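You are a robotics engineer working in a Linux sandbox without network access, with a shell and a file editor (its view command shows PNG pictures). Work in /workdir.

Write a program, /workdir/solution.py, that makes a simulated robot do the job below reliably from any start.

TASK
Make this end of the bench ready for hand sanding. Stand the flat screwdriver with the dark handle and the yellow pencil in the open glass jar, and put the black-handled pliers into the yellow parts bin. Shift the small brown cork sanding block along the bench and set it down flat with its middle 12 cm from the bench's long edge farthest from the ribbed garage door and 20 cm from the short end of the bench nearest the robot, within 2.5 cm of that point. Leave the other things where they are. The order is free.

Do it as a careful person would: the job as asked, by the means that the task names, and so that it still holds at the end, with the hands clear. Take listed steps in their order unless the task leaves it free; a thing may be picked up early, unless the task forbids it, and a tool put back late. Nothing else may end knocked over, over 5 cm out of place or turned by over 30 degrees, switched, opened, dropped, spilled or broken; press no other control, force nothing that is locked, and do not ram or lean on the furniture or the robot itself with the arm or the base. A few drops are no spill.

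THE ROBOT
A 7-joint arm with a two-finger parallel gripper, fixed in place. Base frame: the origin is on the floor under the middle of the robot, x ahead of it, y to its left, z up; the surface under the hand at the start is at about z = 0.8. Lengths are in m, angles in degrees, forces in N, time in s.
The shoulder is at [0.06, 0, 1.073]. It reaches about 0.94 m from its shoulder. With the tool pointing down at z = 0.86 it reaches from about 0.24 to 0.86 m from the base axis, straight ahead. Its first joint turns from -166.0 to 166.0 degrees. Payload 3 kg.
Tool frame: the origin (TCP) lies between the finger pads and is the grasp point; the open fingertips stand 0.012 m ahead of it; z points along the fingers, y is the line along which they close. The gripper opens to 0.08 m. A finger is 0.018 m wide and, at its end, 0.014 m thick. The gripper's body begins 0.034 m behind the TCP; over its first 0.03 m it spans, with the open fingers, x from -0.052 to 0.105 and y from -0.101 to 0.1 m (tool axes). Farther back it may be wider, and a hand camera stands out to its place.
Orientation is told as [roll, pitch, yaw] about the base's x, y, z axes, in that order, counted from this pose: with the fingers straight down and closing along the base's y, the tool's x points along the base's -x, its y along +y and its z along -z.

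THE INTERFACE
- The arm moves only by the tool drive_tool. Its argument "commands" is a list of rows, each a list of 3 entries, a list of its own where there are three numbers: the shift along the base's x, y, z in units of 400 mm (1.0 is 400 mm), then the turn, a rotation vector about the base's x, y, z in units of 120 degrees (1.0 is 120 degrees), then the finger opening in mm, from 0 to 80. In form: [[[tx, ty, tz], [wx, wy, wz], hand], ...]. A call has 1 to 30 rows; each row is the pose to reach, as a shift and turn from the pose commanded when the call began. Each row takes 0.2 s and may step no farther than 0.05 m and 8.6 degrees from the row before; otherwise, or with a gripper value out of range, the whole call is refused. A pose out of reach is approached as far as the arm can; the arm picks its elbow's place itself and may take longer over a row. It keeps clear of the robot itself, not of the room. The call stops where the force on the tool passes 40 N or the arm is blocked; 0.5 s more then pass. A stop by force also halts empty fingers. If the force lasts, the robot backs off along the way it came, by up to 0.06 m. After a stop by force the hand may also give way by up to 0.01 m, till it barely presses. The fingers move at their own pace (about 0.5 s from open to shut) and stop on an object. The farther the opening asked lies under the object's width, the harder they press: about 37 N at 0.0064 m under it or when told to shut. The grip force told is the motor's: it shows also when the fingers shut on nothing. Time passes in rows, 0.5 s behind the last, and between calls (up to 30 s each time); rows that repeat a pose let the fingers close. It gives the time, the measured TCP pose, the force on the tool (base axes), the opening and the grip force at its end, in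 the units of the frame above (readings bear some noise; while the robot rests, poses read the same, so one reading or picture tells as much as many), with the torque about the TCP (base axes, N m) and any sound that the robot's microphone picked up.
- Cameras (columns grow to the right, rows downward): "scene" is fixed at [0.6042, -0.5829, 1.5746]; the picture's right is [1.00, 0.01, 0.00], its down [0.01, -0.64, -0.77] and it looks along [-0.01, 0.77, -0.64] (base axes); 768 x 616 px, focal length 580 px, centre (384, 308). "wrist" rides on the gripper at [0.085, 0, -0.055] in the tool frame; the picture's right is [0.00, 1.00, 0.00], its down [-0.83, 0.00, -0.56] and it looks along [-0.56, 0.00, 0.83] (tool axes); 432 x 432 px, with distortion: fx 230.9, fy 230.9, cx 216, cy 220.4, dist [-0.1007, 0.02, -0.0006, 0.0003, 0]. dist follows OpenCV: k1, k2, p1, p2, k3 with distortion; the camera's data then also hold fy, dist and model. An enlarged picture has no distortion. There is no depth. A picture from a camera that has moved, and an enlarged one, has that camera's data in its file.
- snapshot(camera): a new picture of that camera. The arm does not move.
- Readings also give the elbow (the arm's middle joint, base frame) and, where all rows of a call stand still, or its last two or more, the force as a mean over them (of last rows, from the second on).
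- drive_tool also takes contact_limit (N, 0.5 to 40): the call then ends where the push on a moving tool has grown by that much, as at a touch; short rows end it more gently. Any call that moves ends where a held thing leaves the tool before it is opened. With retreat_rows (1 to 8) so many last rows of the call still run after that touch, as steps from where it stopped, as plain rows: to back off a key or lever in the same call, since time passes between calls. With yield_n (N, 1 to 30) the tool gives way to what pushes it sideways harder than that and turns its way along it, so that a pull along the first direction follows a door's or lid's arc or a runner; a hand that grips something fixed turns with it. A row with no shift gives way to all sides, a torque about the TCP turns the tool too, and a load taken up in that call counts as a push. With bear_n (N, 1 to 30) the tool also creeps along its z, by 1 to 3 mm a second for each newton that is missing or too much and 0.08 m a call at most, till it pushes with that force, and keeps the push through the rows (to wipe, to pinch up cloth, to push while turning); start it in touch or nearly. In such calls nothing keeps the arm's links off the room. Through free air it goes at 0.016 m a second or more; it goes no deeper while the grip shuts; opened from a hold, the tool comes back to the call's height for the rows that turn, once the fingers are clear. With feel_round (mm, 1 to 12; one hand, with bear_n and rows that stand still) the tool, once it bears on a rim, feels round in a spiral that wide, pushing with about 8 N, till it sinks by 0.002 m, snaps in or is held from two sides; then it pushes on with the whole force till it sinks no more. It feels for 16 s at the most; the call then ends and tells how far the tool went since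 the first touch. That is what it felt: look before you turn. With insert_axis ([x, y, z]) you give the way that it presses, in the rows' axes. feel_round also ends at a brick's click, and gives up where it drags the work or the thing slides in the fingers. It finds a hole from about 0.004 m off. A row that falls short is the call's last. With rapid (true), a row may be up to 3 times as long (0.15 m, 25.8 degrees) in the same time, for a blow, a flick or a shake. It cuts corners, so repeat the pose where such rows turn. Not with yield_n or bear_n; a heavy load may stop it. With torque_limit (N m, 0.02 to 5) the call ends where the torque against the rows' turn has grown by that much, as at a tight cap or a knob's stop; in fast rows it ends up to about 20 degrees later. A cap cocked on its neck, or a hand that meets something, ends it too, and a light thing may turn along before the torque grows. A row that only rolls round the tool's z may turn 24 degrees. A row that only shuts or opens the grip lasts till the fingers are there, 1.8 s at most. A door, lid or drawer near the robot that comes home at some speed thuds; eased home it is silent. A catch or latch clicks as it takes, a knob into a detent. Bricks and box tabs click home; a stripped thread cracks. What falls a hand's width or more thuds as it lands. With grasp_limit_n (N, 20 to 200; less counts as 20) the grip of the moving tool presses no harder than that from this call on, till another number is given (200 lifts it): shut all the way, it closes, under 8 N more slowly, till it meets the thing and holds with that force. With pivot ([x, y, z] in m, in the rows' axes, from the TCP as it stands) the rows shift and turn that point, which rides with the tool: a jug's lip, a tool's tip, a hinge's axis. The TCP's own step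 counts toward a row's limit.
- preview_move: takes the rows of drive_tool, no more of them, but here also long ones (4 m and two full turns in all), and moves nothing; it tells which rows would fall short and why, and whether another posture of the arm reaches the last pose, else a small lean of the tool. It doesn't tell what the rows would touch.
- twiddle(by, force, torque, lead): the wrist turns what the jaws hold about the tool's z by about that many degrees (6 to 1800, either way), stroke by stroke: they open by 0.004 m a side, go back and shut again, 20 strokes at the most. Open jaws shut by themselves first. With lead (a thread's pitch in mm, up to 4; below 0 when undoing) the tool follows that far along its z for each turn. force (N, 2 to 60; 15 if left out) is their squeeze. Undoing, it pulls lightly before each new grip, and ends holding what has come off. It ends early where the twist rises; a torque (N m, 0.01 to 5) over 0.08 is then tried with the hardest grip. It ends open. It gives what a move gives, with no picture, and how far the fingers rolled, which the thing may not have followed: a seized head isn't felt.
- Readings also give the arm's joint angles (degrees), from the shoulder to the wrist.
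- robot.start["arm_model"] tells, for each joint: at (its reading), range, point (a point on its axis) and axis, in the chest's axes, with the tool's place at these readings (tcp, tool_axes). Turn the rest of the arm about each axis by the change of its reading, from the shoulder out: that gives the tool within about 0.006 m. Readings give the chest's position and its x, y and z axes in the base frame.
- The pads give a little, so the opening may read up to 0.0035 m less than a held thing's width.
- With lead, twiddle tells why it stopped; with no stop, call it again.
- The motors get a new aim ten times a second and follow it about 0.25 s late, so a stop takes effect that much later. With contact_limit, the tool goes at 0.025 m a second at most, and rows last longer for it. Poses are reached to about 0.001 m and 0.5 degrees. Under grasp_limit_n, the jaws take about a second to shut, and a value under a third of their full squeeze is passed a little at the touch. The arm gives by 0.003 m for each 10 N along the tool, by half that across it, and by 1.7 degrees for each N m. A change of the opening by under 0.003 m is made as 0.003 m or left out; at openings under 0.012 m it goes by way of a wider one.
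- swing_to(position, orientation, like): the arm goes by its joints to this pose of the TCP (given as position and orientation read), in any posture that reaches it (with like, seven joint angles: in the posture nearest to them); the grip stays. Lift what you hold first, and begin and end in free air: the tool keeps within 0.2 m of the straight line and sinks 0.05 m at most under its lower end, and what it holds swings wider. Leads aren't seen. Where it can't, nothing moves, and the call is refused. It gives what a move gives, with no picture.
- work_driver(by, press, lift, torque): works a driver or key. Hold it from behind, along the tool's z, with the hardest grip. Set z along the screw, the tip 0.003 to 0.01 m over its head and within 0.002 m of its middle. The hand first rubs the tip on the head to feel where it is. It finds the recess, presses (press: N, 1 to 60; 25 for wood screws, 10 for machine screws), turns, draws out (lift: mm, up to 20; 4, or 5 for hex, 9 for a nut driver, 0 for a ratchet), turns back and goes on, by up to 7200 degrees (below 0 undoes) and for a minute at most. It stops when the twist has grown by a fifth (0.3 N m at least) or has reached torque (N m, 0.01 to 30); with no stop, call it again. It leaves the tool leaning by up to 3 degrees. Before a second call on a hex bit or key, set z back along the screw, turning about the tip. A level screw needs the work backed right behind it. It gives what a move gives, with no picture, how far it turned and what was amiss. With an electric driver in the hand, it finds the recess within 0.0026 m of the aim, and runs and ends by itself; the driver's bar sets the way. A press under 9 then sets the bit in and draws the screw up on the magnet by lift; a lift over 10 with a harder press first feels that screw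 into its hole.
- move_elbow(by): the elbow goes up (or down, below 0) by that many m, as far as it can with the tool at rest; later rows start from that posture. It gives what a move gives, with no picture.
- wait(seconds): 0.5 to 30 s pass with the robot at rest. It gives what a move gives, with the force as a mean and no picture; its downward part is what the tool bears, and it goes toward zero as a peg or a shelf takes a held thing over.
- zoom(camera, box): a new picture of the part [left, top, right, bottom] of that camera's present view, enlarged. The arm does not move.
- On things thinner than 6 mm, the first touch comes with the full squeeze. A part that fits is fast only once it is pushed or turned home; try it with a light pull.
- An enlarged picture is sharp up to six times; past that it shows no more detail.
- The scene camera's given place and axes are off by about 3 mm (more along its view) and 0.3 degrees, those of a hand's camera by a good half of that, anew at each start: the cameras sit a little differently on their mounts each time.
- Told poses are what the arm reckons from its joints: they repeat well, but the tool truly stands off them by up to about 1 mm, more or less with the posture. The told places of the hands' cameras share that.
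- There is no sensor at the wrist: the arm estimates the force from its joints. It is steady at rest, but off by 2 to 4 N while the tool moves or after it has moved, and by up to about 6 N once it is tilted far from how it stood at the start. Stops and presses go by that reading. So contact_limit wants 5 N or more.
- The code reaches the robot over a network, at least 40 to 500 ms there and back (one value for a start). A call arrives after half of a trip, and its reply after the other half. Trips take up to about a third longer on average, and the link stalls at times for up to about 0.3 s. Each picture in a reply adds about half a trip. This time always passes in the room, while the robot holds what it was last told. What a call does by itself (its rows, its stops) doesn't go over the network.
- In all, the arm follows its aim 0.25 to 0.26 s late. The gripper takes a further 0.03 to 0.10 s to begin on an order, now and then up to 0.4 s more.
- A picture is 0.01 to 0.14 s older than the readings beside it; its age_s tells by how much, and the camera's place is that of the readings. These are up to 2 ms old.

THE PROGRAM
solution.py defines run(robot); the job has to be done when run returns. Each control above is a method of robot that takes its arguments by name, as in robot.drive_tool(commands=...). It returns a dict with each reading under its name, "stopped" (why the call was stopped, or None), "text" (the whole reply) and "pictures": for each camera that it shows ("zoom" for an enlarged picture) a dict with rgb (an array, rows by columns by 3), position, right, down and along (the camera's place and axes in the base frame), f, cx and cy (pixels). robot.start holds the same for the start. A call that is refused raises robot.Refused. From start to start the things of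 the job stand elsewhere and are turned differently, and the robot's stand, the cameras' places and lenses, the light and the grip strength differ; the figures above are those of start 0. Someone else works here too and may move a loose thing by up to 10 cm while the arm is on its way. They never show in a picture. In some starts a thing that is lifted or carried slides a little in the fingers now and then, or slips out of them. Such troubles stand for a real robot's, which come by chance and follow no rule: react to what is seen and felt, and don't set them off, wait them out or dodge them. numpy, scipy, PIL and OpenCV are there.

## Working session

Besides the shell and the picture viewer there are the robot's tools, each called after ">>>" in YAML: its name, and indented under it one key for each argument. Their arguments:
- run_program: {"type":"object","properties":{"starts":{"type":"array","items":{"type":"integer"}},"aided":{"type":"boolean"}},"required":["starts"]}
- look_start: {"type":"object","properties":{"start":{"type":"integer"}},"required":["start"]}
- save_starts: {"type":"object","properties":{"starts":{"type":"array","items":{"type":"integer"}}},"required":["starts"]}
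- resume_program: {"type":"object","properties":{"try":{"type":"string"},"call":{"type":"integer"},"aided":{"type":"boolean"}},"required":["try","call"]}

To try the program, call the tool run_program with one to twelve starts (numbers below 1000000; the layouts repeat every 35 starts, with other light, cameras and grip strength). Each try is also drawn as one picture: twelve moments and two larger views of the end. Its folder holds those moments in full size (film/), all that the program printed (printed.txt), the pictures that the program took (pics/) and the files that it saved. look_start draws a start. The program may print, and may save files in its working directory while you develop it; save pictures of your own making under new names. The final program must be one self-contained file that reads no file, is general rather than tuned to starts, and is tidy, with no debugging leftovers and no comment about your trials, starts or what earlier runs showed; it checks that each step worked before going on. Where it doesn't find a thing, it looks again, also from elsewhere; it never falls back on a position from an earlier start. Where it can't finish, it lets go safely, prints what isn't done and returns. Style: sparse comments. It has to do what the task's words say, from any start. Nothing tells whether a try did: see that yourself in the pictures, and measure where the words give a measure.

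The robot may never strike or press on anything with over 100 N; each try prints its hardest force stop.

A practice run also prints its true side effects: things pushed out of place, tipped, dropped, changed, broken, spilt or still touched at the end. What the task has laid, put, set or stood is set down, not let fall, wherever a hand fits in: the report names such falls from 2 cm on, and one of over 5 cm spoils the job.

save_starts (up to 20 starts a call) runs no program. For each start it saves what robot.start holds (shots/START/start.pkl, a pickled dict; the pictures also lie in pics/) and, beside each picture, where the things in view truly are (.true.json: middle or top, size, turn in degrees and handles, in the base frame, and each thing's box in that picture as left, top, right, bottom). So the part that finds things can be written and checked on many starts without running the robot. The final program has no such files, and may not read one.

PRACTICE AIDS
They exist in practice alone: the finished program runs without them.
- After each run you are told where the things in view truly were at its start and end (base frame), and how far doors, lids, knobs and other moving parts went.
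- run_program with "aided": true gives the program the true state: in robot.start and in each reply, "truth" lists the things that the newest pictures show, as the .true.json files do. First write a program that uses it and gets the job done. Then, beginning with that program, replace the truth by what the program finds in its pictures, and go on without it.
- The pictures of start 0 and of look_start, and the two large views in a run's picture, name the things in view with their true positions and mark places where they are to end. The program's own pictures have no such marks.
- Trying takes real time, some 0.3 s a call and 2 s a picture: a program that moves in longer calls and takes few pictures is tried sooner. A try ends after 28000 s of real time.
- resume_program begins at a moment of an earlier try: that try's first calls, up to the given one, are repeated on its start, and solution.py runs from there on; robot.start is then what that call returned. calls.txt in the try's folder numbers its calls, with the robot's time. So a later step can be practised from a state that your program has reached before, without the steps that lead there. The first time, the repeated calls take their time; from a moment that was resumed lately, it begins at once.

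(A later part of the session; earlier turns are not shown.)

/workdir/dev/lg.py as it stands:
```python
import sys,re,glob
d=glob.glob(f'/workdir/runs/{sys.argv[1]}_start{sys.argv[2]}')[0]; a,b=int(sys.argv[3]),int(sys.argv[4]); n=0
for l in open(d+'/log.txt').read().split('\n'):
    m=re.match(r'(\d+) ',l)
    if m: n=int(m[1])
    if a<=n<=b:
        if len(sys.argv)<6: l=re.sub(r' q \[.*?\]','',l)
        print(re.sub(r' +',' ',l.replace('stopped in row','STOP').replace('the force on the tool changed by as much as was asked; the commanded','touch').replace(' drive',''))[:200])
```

>>> run_program:
  starts: [246,247,248,249,250,251,252,253,254,255,256,257]
  aided: true

```text
start 246: the program ran to its end; ended at 629 s after 295 calls; force stops 0; side effects: none; picture: runs/079_start246/film.png
truly, at the start (base frame, m): flat screwdriver middle [0.431, 0.464, 0.813], turned -33.0 degrees; brush jar middle [0.292, 0.645, 0.879], turned 103.0 degrees; pencil middle [0.391, 0.589, 0.804], turned 13.0 degrees; pliers middle [0.693, 0.365, 0.808], turned 159.0 degrees; parts bin middle [0.382, 0.846, 0.862], turned -83.0 degrees; sanding block middle [0.256, 0.486, 0.815], turned 0.0 degrees; bench top top [-0.44, 0.72, 0.8], turned 0.0 degrees
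truly, at the end (base frame, m): flat screwdriver middle [0.294, 0.646, 0.904], turned -18.0 degrees; brush jar middle [0.292, 0.645, 0.879], turned 103.0 degrees; pencil middle [0.287, 0.639, 0.872], turned 111.0 degrees; pliers middle [0.304, 0.845, 0.861], turned -23.0 degrees; parts bin middle [0.38, 0.849, 0.862], turned -83.0 degrees; sanding block middle [0.579, 0.421, 0.815], turned -180.0 degrees; bench top top [-0.44, 0.72, 0.8], turned 0.0 degrees; sheet sander switch middle [0.663, 0.631, 0.969], slid to 0.0 (shut 0.0, open 0.01); rear paper clamp middle [0.703, 0.57, 0.819], turned to -0.0 degrees (shut 0.0, open 70.0); sheet sander middle [0.67, 0.625, 0.883], turned 142.0 degrees; front paper clamp middle [0.56, 0.681, 0.819], turned to -0.0 degrees (shut 0.0, open 70.0)
truly, parts that move: sheet sander switch slides from 0 (shut) to 10 (open) mm: 0 at the start, 0 to 0 on the way, 0 at the end; rear paper clamp turns from 0 (shut) to 70 (open) degrees: -0 at the start, -0 to -0 on the way, -0 at the end; front paper clamp turns from 0 (shut) to 70 (open) degrees: -0 at the start, -0 to -0 on the way, -0 at the end
pliers: found no way into the bin with this hold
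pliers: found no way into the bin with this hold

start 247: the program ran to its end; ended at 436 s after 229 calls; force stops 0; side effects: none; picture: runs/079_start247/film.png
truly, at the start (base frame, m): flat screwdriver middle [0.279, 0.376, 0.813], turned -78.0 degrees; brush jar middle [0.27, 0.666, 0.879], turned -69.0 degrees; pencil middle [0.339, 0.494, 0.804], turned -32.0 degrees; pliers middle [0.449, 0.143, 0.808], turned 166.0 degrees; parts bin middle [0.617, 0.606, 0.862], turned -145.0 degrees; sanding block middle [0.095, 0.44, 0.815], turned -45.0 degrees; bench top top [-0.156, 1.174, 0.8], turned -45.0 degrees; sheet sander switch middle [0.561, 0.331, 0.969], slid to 0.0 (shut 0.0, open 0.01); sheet sander middle [0.562, 0.322, 0.883], turned 97.0 degrees; rear paper clamp middle [0.546, 0.259, 0.819], turned to -0.0 degrees (shut 0.0, open 70.0)
truly, at the end (base frame, m): flat screwdriver middle [0.271, 0.667, 0.904], turned -8.0 degrees; brush jar middle [0.27, 0.666, 0.879], turned -69.0 degrees; pencil middle [0.262, 0.666, 0.871], turned 119.0 degrees; pliers middle [0.609, 0.619, 0.812], turned -76.0 degrees; parts bin middle [0.617, 0.606, 0.862], turned -145.0 degrees; sanding block middle [0.354, 0.24, 0.815], turned -45.0 degrees; bench top top [-0.156, 1.174, 0.8], turned -45.0 degrees; sheet sander switch middle [0.561, 0.331, 0.969], slid to 0.0 (shut 0.0, open 0.01); rear paper clamp middle [0.546, 0.259, 0.819], turned to -0.0 degrees (shut 0.0, open 70.0); sheet sander middle [0.562, 0.322, 0.883], turned 97.0 degrees; front paper clamp middle [0.524, 0.439, 0.819], turned to -0.0 degrees (shut 0.0, open 70.0)
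truly, parts that move: sheet sander switch slides from 0 (shut) to 10 (open) mm: 0 at the start, 0 to 0 on the way, 0 at the end; rear paper clamp turns from 0 (shut) to 70 (open) degrees: -0 at the start, -0 to -0 on the way, -0 at the end; front paper clamp turns from 0 (shut) to 70 (open) degrees: -0 at the start, -0 to -0 on the way, -0 at the end
block: the block slipped out of the fingers

start 248: the program ran to its end; ended at 435 s after 179 calls; force stops 0; side effects: none; picture: runs/079_start248/film.png
truly, at the start (base frame, m): flat screwdriver middle [0.562, -0.048, 0.813], turned -78.0 degrees; brush jar middle [0.629, 0.296, 0.879], turned 36.0 degrees; pencil middle [0.622, 0.069, 0.804], turned -32.0 degrees; pliers middle [0.627, -0.229, 0.808], turned -149.0 degrees; parts bin middle [0.902, 0.196, 0.862], turned -153.0 degrees; sanding block middle [0.364, -0.005, 0.815], turned -45.0 degrees; bench top top [0.127, 0.75, 0.8], turned -45.0 degrees; long mitred rail middle [0.423, 0.303, 0.819], turned 43.0 degrees
truly, at the end (base frame, m): flat screwdriver middle [0.629, 0.295, 0.904], turned -32.0 degrees; brush jar middle [0.629, 0.296, 0.879], turned 36.0 degrees; pencil middle [0.634, 0.303, 0.872], turned -1.0 degrees; pliers middle [0.89, 0.218, 0.812], turned -104.0 degrees; parts bin middle [0.903, 0.196, 0.862], turned -153.0 degrees; sanding block middle [0.638, -0.185, 0.815], turned -45.0 degrees; bench top top [0.127, 0.75, 0.8], turned -45.0 degrees; sheet sander switch middle [0.844, -0.093, 0.969], slid to 0.0 (shut 0.0, open 0.01); rear paper clamp middle [0.829, -0.165, 0.819], turned to -0.0 degrees (shut 0.0, open 70.0); sheet sander middle [0.845, -0.102, 0.883], turned 97.0 degrees; front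 paper clamp middle [0.807, 0.015, 0.819], turned to -0.0 degrees (shut 0.0, open 70.0)
truly, parts that move: sheet sander switch slides from 0 (shut) to 10 (open) mm: 0 at the start, 0 to 0 on the way, 0 at the end; front paper clamp turns from 0 (shut) to 70 (open) degrees: -0 at the start, -0 to -0 on the way, -0 at the end; rear paper clamp turns from 0 (shut) to 70 (open) degrees: -0 at the start, -0 to -0 on the way, -0 at the end
pencil: the pencil slipped out of the fingers

start 249: the program ran to its end; ended at 638 s after 311 calls; force stops 0; side effects: none; picture: runs/079_start249/film.png
truly, at the start (base frame, m): flat screwdriver middle [0.164, 0.569, 0.813], turned -123.0 degrees; brush jar middle [0.472, 0.743, 0.879], turned -22.0 degrees; pencil middle [0.289, 0.609, 0.804], turned -77.0 degrees; pliers middle [0.062, 0.285, 0.808], turned -103.0 degrees; parts bin middle [0.68, 0.424, 0.862], turned 174.0 degrees; sanding block middle [0.36, 0.731, 0.815], turned -90.0 degrees; sheet sander switch middle [0.331, 0.337, 0.969], slid to 0.0 (shut 0.0, open 0.01); sheet sander middle [0.325, 0.33, 0.883], turned 52.0 degrees; rear paper clamp middle [0.27, 0.297, 0.819], turned to -0.0 degrees (shut 0.0, open 70.0); front paper clamp middle [0.381, 0.44, 0.819], turned to -0.0 degrees (shut 0.0, open 70.0)
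truly, at the end (base frame, m): flat screwdriver middle [0.478, 0.752, 0.91], turned -128.0 degrees; brush jar middle [0.472, 0.743, 0.879], turned -23.0 degrees; pencil middle [0.484, 0.761, 0.876], turned -92.0 degrees; pliers middle [0.672, 0.431, 0.812], turned -120.0 degrees; parts bin middle [0.677, 0.42, 0.862], turned 174.0 degrees; sanding block middle [0.121, 0.421, 0.815], turned -90.0 degrees; sheet sander switch middle [0.331, 0.337, 0.969], slid to 0.0 (shut 0.0, open 0.01); rear paper clamp middle [0.27, 0.297, 0.819], turned to -0.0 degrees (shut 0.0, open 70.0); sheet sander middle [0.325, 0.33, 0.883], turned 52.0 degrees; front paper clamp middle [0.381, 0.44, 0.819], turned to -0.0 degrees (shut 0.0, open 70.0)
truly, parts that move: sheet sander switch slides from 0 (shut) to 10 (open) mm: 0 at the start, 0 to 0 on the way, 0 at the end; rear paper clamp turns from 0 (shut) to 70 (open) degrees: -0 at the start, -0 to -0 on the way, -0 at the end; front paper clamp turns from 0 (shut) to 70 (open) degrees: -0 at the start, -0 to -0 on the way, -0 at the end
pencil: the pencil slipped out of the fingers
block: the block slipped out of the fingers
block: found no way to bring the block to its place
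block: found no way to bring the block to its place

start 250: the program ran to its end; ended at 288 s after 143 calls; force stops 0; side effects: none; picture: runs/079_start250/film.png
truly, at the start (base frame, m): flat screwdriver middle [0.589, 0.216, 0.813], turned -168.0 degrees; brush jar middle [0.867, 0.003, 0.879], turned -143.0 degrees; pencil middle [0.706, 0.156, 0.804], turned -122.0 degrees; pliers middle [0.345, 0.113, 0.808], turned 101.0 degrees; parts bin middle [0.812, -0.267, 0.862], turned 11.0 degrees; sanding block middle [0.599, 0.4, 0.815], turned -135.0 degrees; sheet sander switch middle [0.543, -0.066, 0.969], slid to 0.0 (shut 0.0, open 0.01); sheet sander middle [0.534, -0.067, 0.883], turned 7.0 degrees
truly, at the end (base frame, m): flat screwdriver middle [0.865, 0.002, 0.904], turned 133.0 degrees; brush jar middle [0.867, 0.003, 0.879], turned -143.0 degrees; pencil middle [0.873, 0.009, 0.872], turned -29.0 degrees; pliers middle [0.841, -0.297, 0.82], turned 125.0 degrees; parts bin middle [0.813, -0.268, 0.863], turned 11.0 degrees; sanding block middle [0.454, 0.142, 0.815], turned -135.0 degrees; sheet sander switch middle [0.543, -0.066, 0.969], slid to 0.0 (shut 0.0, open 0.01); rear paper clamp middle [0.472, -0.051, 0.819], turned to -0.0 degrees (shut 0.0, open 70.0); sheet sander middle [0.534, -0.067, 0.883], turned 7.0 degrees; front paper clamp middle [0.651, -0.029, 0.819], turned to -0.0 degrees (shut 0.0, open 70.0)
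truly, parts that move: sheet sander switch slides from 0 (shut) to 10 (open) mm: 0 at the start, 0 to 0 on the way, 0 at the end; front paper clamp turns from 0 (shut) to 70 (open) degrees: -0 at the start, -0 to -0 on the way, -0 at the end; rear paper clamp turns from 0 (shut) to 70 (open) degrees: -0 at the start, -0 to -0 on the way, -0 at the end

start 251: the program ran to its end; ended at 470 s after 229 calls; force stops 0; side effects: none; picture: runs/079_start251/film.png
truly, at the start (base frame, m): flat screwdriver middle [0.164, 0.669, 0.813], turned -123.0 degrees; brush jar middle [0.434, 0.836, 0.879], turned -20.0 degrees; pencil middle [0.289, 0.709, 0.804], turned -77.0 degrees; pliers middle [0.154, 0.428, 0.808], turned 83.0 degrees; parts bin middle [0.674, 0.634, 0.862], turned -56.0 degrees; sanding block middle [0.026, 0.685, 0.815], turned -90.0 degrees; sheet sander switch middle [0.331, 0.437, 0.969], slid to 0.0 (shut 0.0, open 0.01); sheet sander middle [0.325, 0.43, 0.883], turned 52.0 degrees; rear paper clamp middle [0.27, 0.397, 0.819], turned to -0.0 degrees (shut 0.0, open 70.0)
truly, at the end (base frame, m): flat screwdriver middle [0.434, 0.819, 0.911], turned 84.0 degrees; brush jar middle [0.434, 0.836, 0.879], turned -20.0 degrees; pencil middle [0.42, 0.844, 0.875], turned 35.0 degrees; parts bin middle [0.673, 0.636, 0.862], turned -56.0 degrees; sanding block middle [0.12, 0.52, 0.815], turned -90.0 degrees; sheet sander switch middle [0.331, 0.437, 0.969], slid to 0.0 (shut 0.0, open 0.01); rear paper clamp middle [0.27, 0.397, 0.819], turned to -0.0 degrees (shut 0.0, open 70.0); sheet sander middle [0.325, 0.43, 0.883], turned 52.0 degrees; front paper clamp middle [0.381, 0.54, 0.819], turned to -0.0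 degrees (shut 0.0, open 70.0)
truly, parts that move: sheet sander switch slides from 0 (shut) to 10 (open) mm: 0 at the start, 0 to 0 on the way, 0 at the end; rear paper clamp turns from 0 (shut) to 70 (open) degrees: -0 at the start, -0 to -0 on the way, -0 at the end; front paper clamp turns from 0 (shut) to 70 (open) degrees: -0 at the start, -0 to -0 on the way, -0 at the end

start 252: the program ran to its end; ended at 326 s after 171 calls; force stops 0; side effects: none; picture: runs/079_start252/film.png
truly, at the start (base frame, m): flat screwdriver middle [0.279, 0.306, 0.813], turned -78.0 degrees; brush jar middle [0.358, 0.682, 0.879], turned 62.0 degrees; pencil middle [0.339, 0.423, 0.804], turned -32.0 degrees; pliers middle [0.402, 0.069, 0.808], turned -91.0 degrees; parts bin middle [0.728, 0.528, 0.862], turned -55.0 degrees; sanding block middle [0.057, 0.356, 0.815], turned -45.0 degrees; sheet sander switch middle [0.561, 0.261, 0.969], slid to 0.0 (shut 0.0, open 0.01); sheet sander middle [0.562, 0.251, 0.883], turned 97.0 degrees; front paper clamp middle [0.524, 0.368, 0.819], turned to -0.0 degrees (shut 0.0, open 70.0); rear paper clamp middle [0.546, 0.189, 0.819], turned to -0.0 degrees (shut 0.0, open 70.0)
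truly, at the end (base frame, m): flat screwdriver middle [0.356, 0.681, 0.903], turned 153.0 degrees; brush jar middle [0.358, 0.682, 0.879], turned 62.0 degrees; pencil middle [0.348, 0.693, 0.874], turned 47.0 degrees; pliers middle [0.723, 0.533, 0.812], turned -146.0 degrees; parts bin middle [0.726, 0.527, 0.862], turned -55.0 degrees; sanding block middle [0.352, 0.171, 0.815], turned 135.0 degrees; sheet sander switch middle [0.561, 0.261, 0.969], slid to 0.0 (shut 0.0, open 0.01); rear paper clamp middle [0.546, 0.189, 0.819], turned to -0.0 degrees (shut 0.0, open 70.0); sheet sander middle [0.562, 0.251, 0.883], turned 97.0 degrees; front paper clamp middle [0.524, 0.368, 0.819], turned to -0.0 degrees (shut 0.0, open 70.0)
truly, parts that move: sheet sander switch slides from 0 (shut) to 10 (open) mm: 0 at the start, 0 to 0 on the way, 0 at the end; front paper clamp turns from 0 (shut) to 70 (open) degrees: -0 at the start, -0 to -0 on the way, -0 at the end; rear paper clamp turns from 0 (shut) to 70 (open) degrees: -0 at the start, -0 to -0 on the way, -0 at the end

start 253: the program ran to its end; ended at 408 s after 181 calls; force stops 0; side effects: bench pliers was dropped, not set down; pliers was let fall 21 cm into its place; picture: runs/079_start253/film.png
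truly, at the start (base frame, m): flat screwdriver middle [0.447, 0.357, 0.813], turned -168.0 degrees; brush jar middle [0.82, 0.24, 0.879], turned 95.0 degrees; pencil middle [0.564, 0.297, 0.804], turned -122.0 degrees; pliers middle [0.282, 0.218, 0.808], turned -145.0 degrees; parts bin middle [0.737, -0.082, 0.862], turned 56.0 degrees; sanding block middle [0.523, 0.518, 0.815], turned -135.0 degrees; sheet sander switch middle [0.402, 0.075, 0.969], slid to 0.0 (shut 0.0, open 0.01); sheet sander middle [0.393, 0.074, 0.883], turned 7.0 degrees; front paper clamp middle [0.51, 0.112, 0.819], turned to -0.0 degrees (shut 0.0, open 70.0); rear paper clamp middle [0.33, 0.09, 0.819], turned to -0.0 degrees (shut 0.0, open 70.0)
truly, at the end (base frame, m): flat screwdriver middle [0.818, 0.239, 0.904], turned -95.0 degrees; brush jar middle [0.82, 0.24, 0.879], turned 95.0 degrees; pencil middle [0.819, 0.239, 0.865], turned 65.0 degrees; pliers middle [0.665, -0.058, 0.82], turned -6.0 degrees; parts bin middle [0.7, -0.066, 0.862], turned 53.0 degrees; sanding block middle [0.313, 0.284, 0.815], turned -135.0 degrees; sheet sander switch middle [0.402, 0.075, 0.969], slid to 0.0 (shut 0.0, open 0.01); rear paper clamp middle [0.33, 0.09, 0.819], turned to -0.0 degrees (shut 0.0, open 70.0); sheet sander middle [0.393, 0.074, 0.883], turned 7.0 degrees; front paper clamp middle [0.51, 0.112, 0.819], turned to -0.0 degrees (shut 0.0, open 70.0)
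truly, parts that move: sheet sander switch slides from 0 (shut) to 10 (open) mm: 0 at the start, 0 to 0 on the way, 0 at the end; front paper clamp turns from 0 (shut) to 70 (open) degrees: -0 at the start, -0 to -0 on the way, -0 at the end; rear paper clamp turns from 0 (shut) to 70 (open) degrees: -0 at the start, -0 to -0 on the way, -0 at the end
pliers: the pliers slipped out of the fingers
block: the block slipped out of the fingers

start 254: the program ran to its end; ended at 313 s after 166 calls; force stops 0; side effects: none; picture: runs/079_start254/film.png
truly, at the start (base frame, m): flat screwdriver middle [0.331, 0.464, 0.813], turned -33.0 degrees; brush jar middle [0.124, 0.753, 0.879], turned 84.0 degrees; pencil middle [0.291, 0.589, 0.804], turned 13.0 degrees; pliers middle [0.478, 0.332, 0.808], turned -2.0 degrees; parts bin middle [0.359, 0.871, 0.862], turned 78.0 degrees; sanding block middle [0.101, 0.385, 0.815], turned 0.0 degrees
truly, at the end (base frame, m): flat screwdriver middle [0.125, 0.753, 0.904], turned -16.0 degrees; brush jar middle [0.124, 0.753, 0.879], turned 84.0 degrees; pencil middle [0.125, 0.761, 0.871], turned -16.0 degrees; pliers middle [0.393, 0.848, 0.824], turned -154.0 degrees; parts bin middle [0.361, 0.871, 0.862], turned 78.0 degrees; sanding block middle [0.478, 0.421, 0.815], turned 0.0 degrees; sheet sander switch middle [0.563, 0.631, 0.969], slid to 0.0 (shut 0.0, open 0.01); rear paper clamp middle [0.603, 0.57, 0.819], turned to -0.0 degrees (shut 0.0, open 70.0); sheet sander middle [0.57, 0.625, 0.883], turned 142.0 degrees; front paper clamp middle [0.46, 0.681, 0.819], turned to -0.0 degrees (shut 0.0, open 70.0)
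truly, parts that move: sheet sander switch slides from 0 (shut) to 10 (open) mm: 0 at the start, 0 to 0 on the way, 0 at the end; rear paper clamp turns from 0 (shut) to 70 (open) degrees: -0 at the start, -0 to -0 on the way, -0 at the end; front paper clamp turns from 0 (shut) to 70 (open) degrees: -0 at the start, -0 to -0 on the way, -0 at the end

start 255: the program ran to its end; ended at 408 s after 167 calls; force stops 0; side effects: none; picture: runs/079_start255/film.png
truly, at the start (base frame, m): flat screwdriver middle [0.527, -0.012, 0.813], turned -78.0 degrees; brush jar middle [0.581, 0.33, 0.879], turned 15.0 degrees; pencil middle [0.587, 0.105, 0.804], turned -32.0 degrees; pliers middle [0.593, -0.254, 0.808], turned -65.0 degrees; parts bin middle [0.906, 0.221, 0.862], turned -148.0 degrees; sanding block middle [0.402, -0.051, 0.815], turned -45.0 degrees
truly, at the end (base frame, m): flat screwdriver middle [0.58, 0.33, 0.903], turned 133.0 degrees; brush jar middle [0.581, 0.33, 0.879], turned 15.0 degrees; pencil middle [0.572, 0.326, 0.872], turned 100.0 degrees; pliers middle [0.928, 0.199, 0.83], turned 162.0 degrees; parts bin middle [0.908, 0.221, 0.862], turned -148.0 degrees; sanding block middle [0.601, -0.147, 0.815], turned -45.0 degrees; sheet sander switch middle [0.809, -0.057, 0.969], slid to 0.0 (shut 0.0, open 0.01); rear paper clamp middle [0.794, -0.129, 0.819], turned to -0.0 degrees (shut 0.0, open 70.0); sheet sander middle [0.81, -0.066, 0.883], turned 97.0 degrees; front paper clamp middle [0.771, 0.05, 0.819], turned to -0.0 degrees (shut 0.0, open 70.0)
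truly, parts that move: sheet sander switch slides from 0 (shut) to 10 (open) mm: 0 at the start, 0 to 0 on the way, 0 at the end; rear paper clamp turns from 0 (shut) to 70 (open) degrees: -0 at the start, -0 to -0 on the way, -0 at the end; front paper clamp turns from 0 (shut) to 70 (open) degrees: -0 at the start, -0 to -0 on the way, -0 at the end

start 256: the program ran to its end; ended at 417 s after 215 calls; force stops 0; side effects: none; picture: runs/079_start256/film.png
truly, at the start (base frame, m): flat screwdriver middle [0.527, -0.012, 0.813], turned -78.0 degrees; brush jar middle [0.471, 0.249, 0.879], turned 39.0 degrees; pencil middle [0.587, 0.105, 0.804], turned -32.0 degrees; pliers middle [0.674, -0.256, 0.808], turned 92.0 degrees; parts bin middle [0.723, 0.293, 0.862], turned -71.0 degrees; sanding block middle [0.425, -0.094, 0.815], turned -45.0 degrees; bench top top [0.092, 0.785, 0.8], turned -45.0 degrees; sheet sander switch middle [0.809, -0.057, 0.969], slid to 0.0 (shut 0.0, open 0.01)
truly, at the end (base frame, m): flat screwdriver middle [0.48, 0.236, 0.91], turned 138.0 degrees; brush jar middle [0.471, 0.249, 0.879], turned 39.0 degrees; pencil middle [0.462, 0.25, 0.872], turned 107.0 degrees; parts bin middle [0.722, 0.293, 0.862], turned -71.0 degrees; sanding block middle [0.602, -0.149, 0.815], turned -45.0 degrees; bench top top [0.092, 0.785, 0.8], turned -45.0 degrees; sheet sander switch middle [0.809, -0.057, 0.969], slid to 0.0 (shut 0.0, open 0.01); rear paper clamp middle [0.794, -0.129, 0.819], turned to -0.0 degrees (shut 0.0, open 70.0); sheet sander middle [0.81, -0.066, 0.883], turned 97.0 degrees; front paper clamp middle [0.771, 0.05, 0.819], turned to -0.0 degrees (shut 0.0, open 70.0)
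truly, parts that move: sheet sander switch slides from 0 (shut) to 10 (open) mm: 0 at the start, 0 to 0 on the way, 0 at the end; rear paper clamp turns from 0 (shut) to 70 (open) degrees: -0 at the start, -0 to -0 on the way, -0 at the end; front paper clamp turns from 0 (shut) to 70 (open) degrees: -0 at the start, -0 to -0 on the way, -0 at the end
block: the block slipped out of the fingers

start 257: the program ran to its end; ended at 309 s after 140 calls; force stops 0; side effects: none; picture: runs/079_start257/film.png
truly, at the start (base frame, m): flat screwdriver middle [0.619, -0.114, 0.813], turned 147.0 degrees; brush jar middle [0.819, -0.418, 0.879], turned -29.0 degrees; pencil middle [0.659, -0.239, 0.804], turned -167.0 degrees; pliers middle [0.421, -0.017, 0.808], turned 95.0 degrees; parts bin middle [0.557, -0.668, 0.862], turned 85.0 degrees; sanding block middle [0.799, -0.178, 0.815], turned -180.0 degrees; bench top top [1.49, -0.37, 0.8], turned -180.0 degrees; sheet sander switch middle [0.387, -0.281, 0.969], slid to 0.0 (shut 0.0, open 0.01); sheet sander middle [0.38, -0.275, 0.883], turned -38.0 degrees; rear paper clamp middle [0.347, -0.22, 0.819], turned to -0.0 degrees (shut 0.0, open 70.0)
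truly, at the end (base frame, m): flat screwdriver middle [0.82, -0.402, 0.911], turned -73.0 degrees; brush jar middle [0.819, -0.418, 0.879], turned -29.0 degrees; pencil middle [0.821, -0.428, 0.873], turned -129.0 degrees; pliers middle [0.6, -0.668, 0.821], turned 133.0 degrees; parts bin middle [0.558, -0.668, 0.862], turned 85.0 degrees; sanding block middle [0.472, -0.071, 0.815], turned 180.0 degrees; sheet sander switch middle [0.387, -0.281, 0.969], slid to 0.0 (shut 0.0, open 0.01); rear paper clamp middle [0.347, -0.22, 0.819], turned to -0.0 degrees (shut 0.0, open 70.0); sheet sander middle [0.38, -0.275, 0.883], turned -38.0 degrees; front paper clamp middle [0.49, -0.331, 0.819], turned to -0.0 degrees (shut 0.0, open 70.0)
truly, parts that move: sheet sander switch slides from 0 (shut) to 10 (open) mm: 0 at the start, 0 to 0 on the way, 0 at the end; rear paper clamp turns from 0 (shut) to 70 (open) degrees: -0 at the start, -0 to -0 on the way, -0 at the end; front paper clamp turns from 0 (shut) to 70 (open) degrees: -0 at the start, -0 to -0 on the way, -0 at the end
```

```bash
cd /workdir/dev; python sum.py 079
```

```text
079_start246 SURVEY T:pen L (g0 l7) T:pen P (g0 l1) C 0.81 T:pli L (g0 l8) T:pli {122 [32 -0 41] 42 -> [ 8 -0 52] 73} P 
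    !!122 PRINT pliers: found no way into the bin with this hold
    ASIDE L (g0 l8) SURVEY T:pli P {169 [32 -0 40] 42 -> [24 1 46] 52} 
    !!169 PRINT pliers: found no way into the bin with this hold
    ASIDE L (g0 l14) SURVEY T:scr P {214 [74 -0 4] 3 -> [68 -0 -1] 3} (g0 l9) C 0.09 0.53 T:pli P {250 [39 -0 33] 30 -> [36 -1 37] 35} (g0 l0) <260 parts bin 4> C 8.97 T:blo L (g0 l8)  cpu 101 MB 268
079_start247 SURVEY T:pen L (g0 l8) T:pen P (g0 l1) C 0.68 T:pli L (g0 l8) T:pli P {119 [32 -0 40] 42 -> [28 -0 43] 49} (g0 l1) C 3.88 T:scr P {153 [65 -0 41] 33 -> [68 -0 38] 32} (g0 l5) {161 [68 -0 38] 32 -> [64 -0 44] 34} C 0.5 T:blo 
    ##185  op 0.0 block t0 inhand [  9.  -2. 102.] stopped in row 4: the held thing left the tool; the commanded pose is now the measured one 
    
    !!186 PRINT block: the block slipped out of the fingers
    ASIDE SURVEY T:blo L (g0 l8)  cpu 66 MB 271
079_start248 SURVEY T:pen L 
    ##34  op 0.0 pencil t90 inhand [-2. -4. 68.] stopped in row 8: the held thing left the tool; the commanded pose is now the measured one 
    
    !!35 PRINT pencil: the pencil slipped out of the fingers
    ASIDE SURVEY T:pen {64 [34 -0 52] 45 -> [12 -0 69] 72} P (g0 l0) C 0.77 T:pli {98 [39 -0 33] 30 -> [34 -1 32] 33} P (g0 l2) C 2.34 T:scr P (g0 l0) C 0.66 T:blo {161 [ 3 -0 18] 165 -> [ 4 -0 34] 165} L (g0 l23)  cpu 66 MB 247
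079_start249 SURVEY T:pen L (g0 l7) T:pen 
    ##58  op 0.0 pencil t90 inhand [-41.  -2. 102.] stopped in row 4: the held thing left the tool; the commanded pose is now the measured one 
    
    !!59 PRINT pencil: the pencil slipped out of the fingers
    ASIDE SURVEY T:pen L (g0 l8) T:pen P (g0 l1) C 0.52 0.61 T:pli {152 [31 0 40] 42 -> [26 -1 43] 48} P (g0 l1) C 3.78 T:scr P {188 [65 0 41] 33 -> [66 0 44] 32} (g0 l3) C 0.43 T:blo 
    ##219  op 0.0 block t0 inhand [ -4.  -8. 106.] stopped in row 5: the held thing left the tool; the commanded pose is now the measured one 
    
    !!220 PRINT block: the block slipped out of the fingers
    ASIDE SURVEY T:blo 
    !!232 PRINT block: found no way to bring the block to its place
    ASIDE SURVEY T:blo 
    !!246 PRINT block: found no way to bring the block to its place
    ASIDE SURVEY drag <268 sanding bloc 109> SURVEY T:blo L (g0 l8)  cpu 120 MB 315
079_start250 SURVEY T:pen P (g0 l0) C 0.75 T:pli P (g0 l1) C 2.32 T:scr P {100 [-65  0 41] 147 -> [-66  0 41] 147} (g0 l1) C 0.41 T:blo L (g0 l8)  cpu 47 MB 235
079_start251 SURVEY T:pen L (g0 l8) T:pen P (g0 l0) C 0.71 T:pli {89 [ 8 -0 12] -160 -> [ 8 1 10] -158} L (g0 l8) T:pli P (g0 l1) C 1.52 T:scr L (g0 l8) T:scr P (g0 l0) C 0.32 0.35 T:blo L (g0 l8)  cpu 59 MB 232
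079_start252 SURVEY T:pen P (g0 l1) C 0.7 T:pli L (g0 l9) T:pli P {94 [-39 -0 33] 150 -> [-36  0 31] 152} (g0 l0) {100 [-36  0 31] 152 -> [-41  1 26] 160} C 3.47 T:scr P {125 [64 0 42] 33 -> [65 0 38] 31} (g0 l4) {133 [65 0 38] 31 -> [67 0 34] 28} C 0.66 T:blo L (g0 l8)  cpu 47 MB 230
079_start253 SURVEY T:pen P (g0 l0) C 0.68 T:pli {58 [32 0 40] 42 -> [28 -0 40] 43} P <62 parts bin 16> <66 parts bin 20> (g0 l1) <70 parts bin 4> 
    ##71  op 0.0 pliers t57 inhand [-18.   5. 274.] stopped in row 9: the held thing left the tool; the commanded pose is now the measured one 
    
    ##72  op 0.0 pliers t57 inhand [-18.   5. 274.] stopped in row 1: the held thing left the tool; the commanded pose is now the measured one 
    
    !!72 PRINT pliers: the pliers slipped out of the fingers
    ASIDE SURVEY C 0.00 3.62 T:scr P (g0 l3) C 0.55 T:blo 
    ##135  op 0.0 block t0 inhand [ 1. 10. 98.] stopped in row 4: the held thing left the tool; the commanded pose is now the measured one 
    
    !!136 PRINT block: the block slipped out of the fingers
    ASIDE SURVEY T:blo L (g0 l8)  cpu 85 MB 277
079_start254 SURVEY T:pen L (g0 l8) T:pen P (g0 l1) C 0.72 T:pli P (g0 l1) C 2.05 T:scr P {123 [73 0 22] 18 -> [73 0 21] 16} (g0 l1) C 0.63 T:blo L (g0 l7)  cpu 46 MB 232
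079_start255 SURVEY T:pen L (g0 l8) T:pen P (g0 l1) C 0.79 T:pli P (g0 l1) {97 [-45  0 20] 165 -> [-46  1 16] 171} C 13.19 T:scr P {122 [63 -0 42] 33 -> [65 -0 41] 32} (g0 l1) C 0.62 T:blo L (g0 l8)  cpu 54 MB 236
079_start256 SURVEY T:pen L (g0 l8) T:pen P (g0 l1) C 0.71 T:pli P {96 [38 -0 32] 30 -> [34 0 37] 37} (g0 l1) C 3.50 T:scr P (g0 l4) C 0.63 T:blo {161 [ 0 0 18] -0 -> [-2 0 34] -0} L {166 [-2 0 34] -0 -> [-1 0 38] -0} 
    ##171  op 0.0 block t0 inhand [ 0.  0. 87.] stopped in row 7: the held thing left the tool; the commanded pose is now the measured one 
    
    !!172 PRINT block: the block slipped out of the fingers
    ASIDE SURVEY T:blo L (g0 l8)  cpu 61 MB 264
079_start257 SURVEY T:pen {29 [53 -0 33] 20 -> [54 -0 31] 19} P (g0 l0) C 0.81 T:pli P (g0 l1) C 3.32 T:scr P (g0 l2) C 0.03 0.52 T:blo L (g0 l8)  cpu 48 MB 231
```

```bash
cd /workdir/dev; python lg.py 079 253 54 76 | cut -c1-260; python lg.py 079 246 236 268 | cut -c1-260; cat vw.py
```

```text
56 140.2 [0.329, 0.242, 0.816] F 0.7 op 0.0546 
57 141.6 [0.328, 0.241, 0.834] F -2.4 op 0.0546 pliers t1 inhand [33. 6. 41.] 
58 145.0 [0.328, 0.242, 1.08] F -1.5 op 0.0546 pliers t3 inhand [30. 6. 44.] 
 hold pliers [32. 0. 40.] 42 -> [28. -0. 40.] 43
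== put_in cpu 37
61 153.7 [0.697, -0.046, 1.094] F -3.0 op 0.0532 pliers t134 inhand [-46. 5. 46.] 
62 155.1 [0.734, -0.076, 1.09] F -2.3 op 0.0532 pliers t133 inhand [-46. 5. 46.] 
 see bin [ 0.736 -0.081 0.8 ] 146 err [-1. 1.] [0.64]
 hold pliers [28. -0. 40.] 43 -> [28. -0. 40.] 43
 MOVED parts bin [0.737, -0.082, 0.862] [0.722, -0.077, 0.863] 56.0 55.0 tilt 0
65 158.7 [0.734, -0.076, 0.958] F -1.6 op 0.0528 pliers t139 inhand [-51. 5. 41.] 
66 160.8 [0.734, -0.076, 0.931] F -1.4 op 0.0528 pliers t139 inhand [-51. 5. 41.] 
 MOVED parts bin [0.722, -0.076, 0.863] [0.704, -0.067, 0.863] 55.0 54.0 tilt 0
67 166.0 [0.71, -0.068, 0.904] F -2.0 op 0.0528 pliers t137 inhand [-49. 6. 43.] 
 put pliers: cost 0 left 0.001
 see bin [ 0.709 -0.065 0.8 ] 144 err [5. 2.] [0.56]
 hold pliers [28. -0. 40.] 43 -> [28. -0. 40.] 43
70 169.8 [0.71, -0.067, 0.922] F -1.6 op 0.0528 pliers t136 inhand [-49. 6. 43.] 
 MOVED parts bin [0.704, -0.067, 0.863] [0.7, -0.066, 0.862] 54.0 53.0 tilt 0
71 172.8 [0.71, -0.068, 1.09] F 2.3 op 0.0 pliers t57 inhand [-18. 5. 274.] STOP 9: the held thing left the tool; the commanded pose is now the measured one 
72 173.6 [0.71, -0.068, 1.09] F 1.5 op 0.0 pliers t57 inhand [-18. 5. 274.] STOP 1: the held thing left the tool; the commanded pose is now the measured one 
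PRINT pliers: the pliers slipped out of the fingers
== put_aside cpu 39
== survey cpu 39
73 176.9 [0.547, -0.027, 1.205] F 0.1 op 0.0 
76 181.8 [0.766, 0.205, 1.143] F -0.5 op 0.0 
237 525.0 [0.572, 0.464, 0.876] F 0.8 op 0.076 
 see pliers [0.61 0.432 0.808] -40 err [5. 5.] [0.57]
240 528.4 [0.572, 0.464, 0.828] F 2.1 op 0.076 
241 533.5 [0.572, 0.464, 0.815] F 2.4 op 0.076 STOP 22: touch po 
242 535.1 [0.572, 0.464, 0.816] F 0.7 op 0.076 
 see pliers [0.61 0.433 0.808] -40 err [5. 6.] [0.45]
245 539.9 [0.572, 0.464, 0.816] F 2.8 op 0.0547 
246 541.2 [0.572, 0.463, 0.834] F -2.1 op 0.0547 pliers t1 inhand [38. 6. 33.] 
247 544.6 [0.572, 0.464, 1.08] F -1.6 op 0.0547 pliers t1 inhand [38. 6. 32.] 
 hold pliers [39. -0. 33.] 30 -> [39. -0. 33.] 30
== put_in cpu 97
250 549.3 [0.386, 0.813, 1.116] F -3.0 op 0.0547 pliers t79 inhand [36. 6. 35.] 
 see bin [0.382 0.847 0.8 ] -172 err [-0. 1.] [0.53]
 hold pliers [39. -0. 33.] 30 -> [36. -1. 37.] 35
253 551.2 [0.386, 0.813, 1.117] F -3.1 op 0.0547 pliers t79 inhand [36. 6. 34.] 
254 553.0 [0.35, 0.788, 1.116] F -4.2 op 0.0547 pliers t75 inhand [36. 7. 35.] 
255 555.4 [0.354, 0.799, 0.979] F -3.2 op 0.0547 pliers t75 inhand [36. 7. 35.] 
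256 557.4 [0.355, 0.799, 0.95] F -3.6 op 0.0547 pliers t75 inhand [36. 6. 35.] 
257 562.0 [0.335, 0.825, 0.938] F -3.8 op 0.0547 pliers t73 inhand [38. 7. 34.] 
 put pliers: cost 0 left 0.000
 see bin [0.382 0.847 0.8 ] -173 err [0. 1.] [0.49]
 hold pliers [36. -1. 37.] 35 -> [36. -1. 37.] 35
260 563.7 [0.335, 0.825, 0.938] F -3.0 op 0.0547 pliers t74 inhand [38. 7. 34.] 
 MOVED parts bin [0.382, 0.846, 0.862] [0.38, 0.849, 0.862] -83.0 -83.0 tilt 0
261 566.5 [0.334, 0.824, 0.933] F -1.8 op 0.0655 pliers t49 inhand [28. 18. 74.] 
262 568.0 [0.334, 0.824, 0.933] F -1.7 op 0.0655 
263 569.3 [0.335, 0.824, 0.952] F -3.4 op 0.0655 
264 571.5 [0.332, 0.814, 1.081] F -1.8 op 0.0655 
== confirm pliers cpu 99
 dark share 8.97
== take block cpu 99
from lib import *
import sys
ims=[]
for a in sys.argv[1:]:
    r,s,ns=a.split(':'); D=load_run(r,s)
    for n in map(int,ns.split(',')):
        x=D['by'][n]; th=dict(x['things'])
        if x['held']: th[x['held'][0]]=x['pose']@np.linalg.inv(x['held'][1])
        im=draw(run_views(D,[n])[0],th,400); cv2.putText(im,f'{s}:{n}',(4,14),0,.5,(0,255,0)); ims.append(im)
save('/workdir/v.png',grid(ims,3))
```

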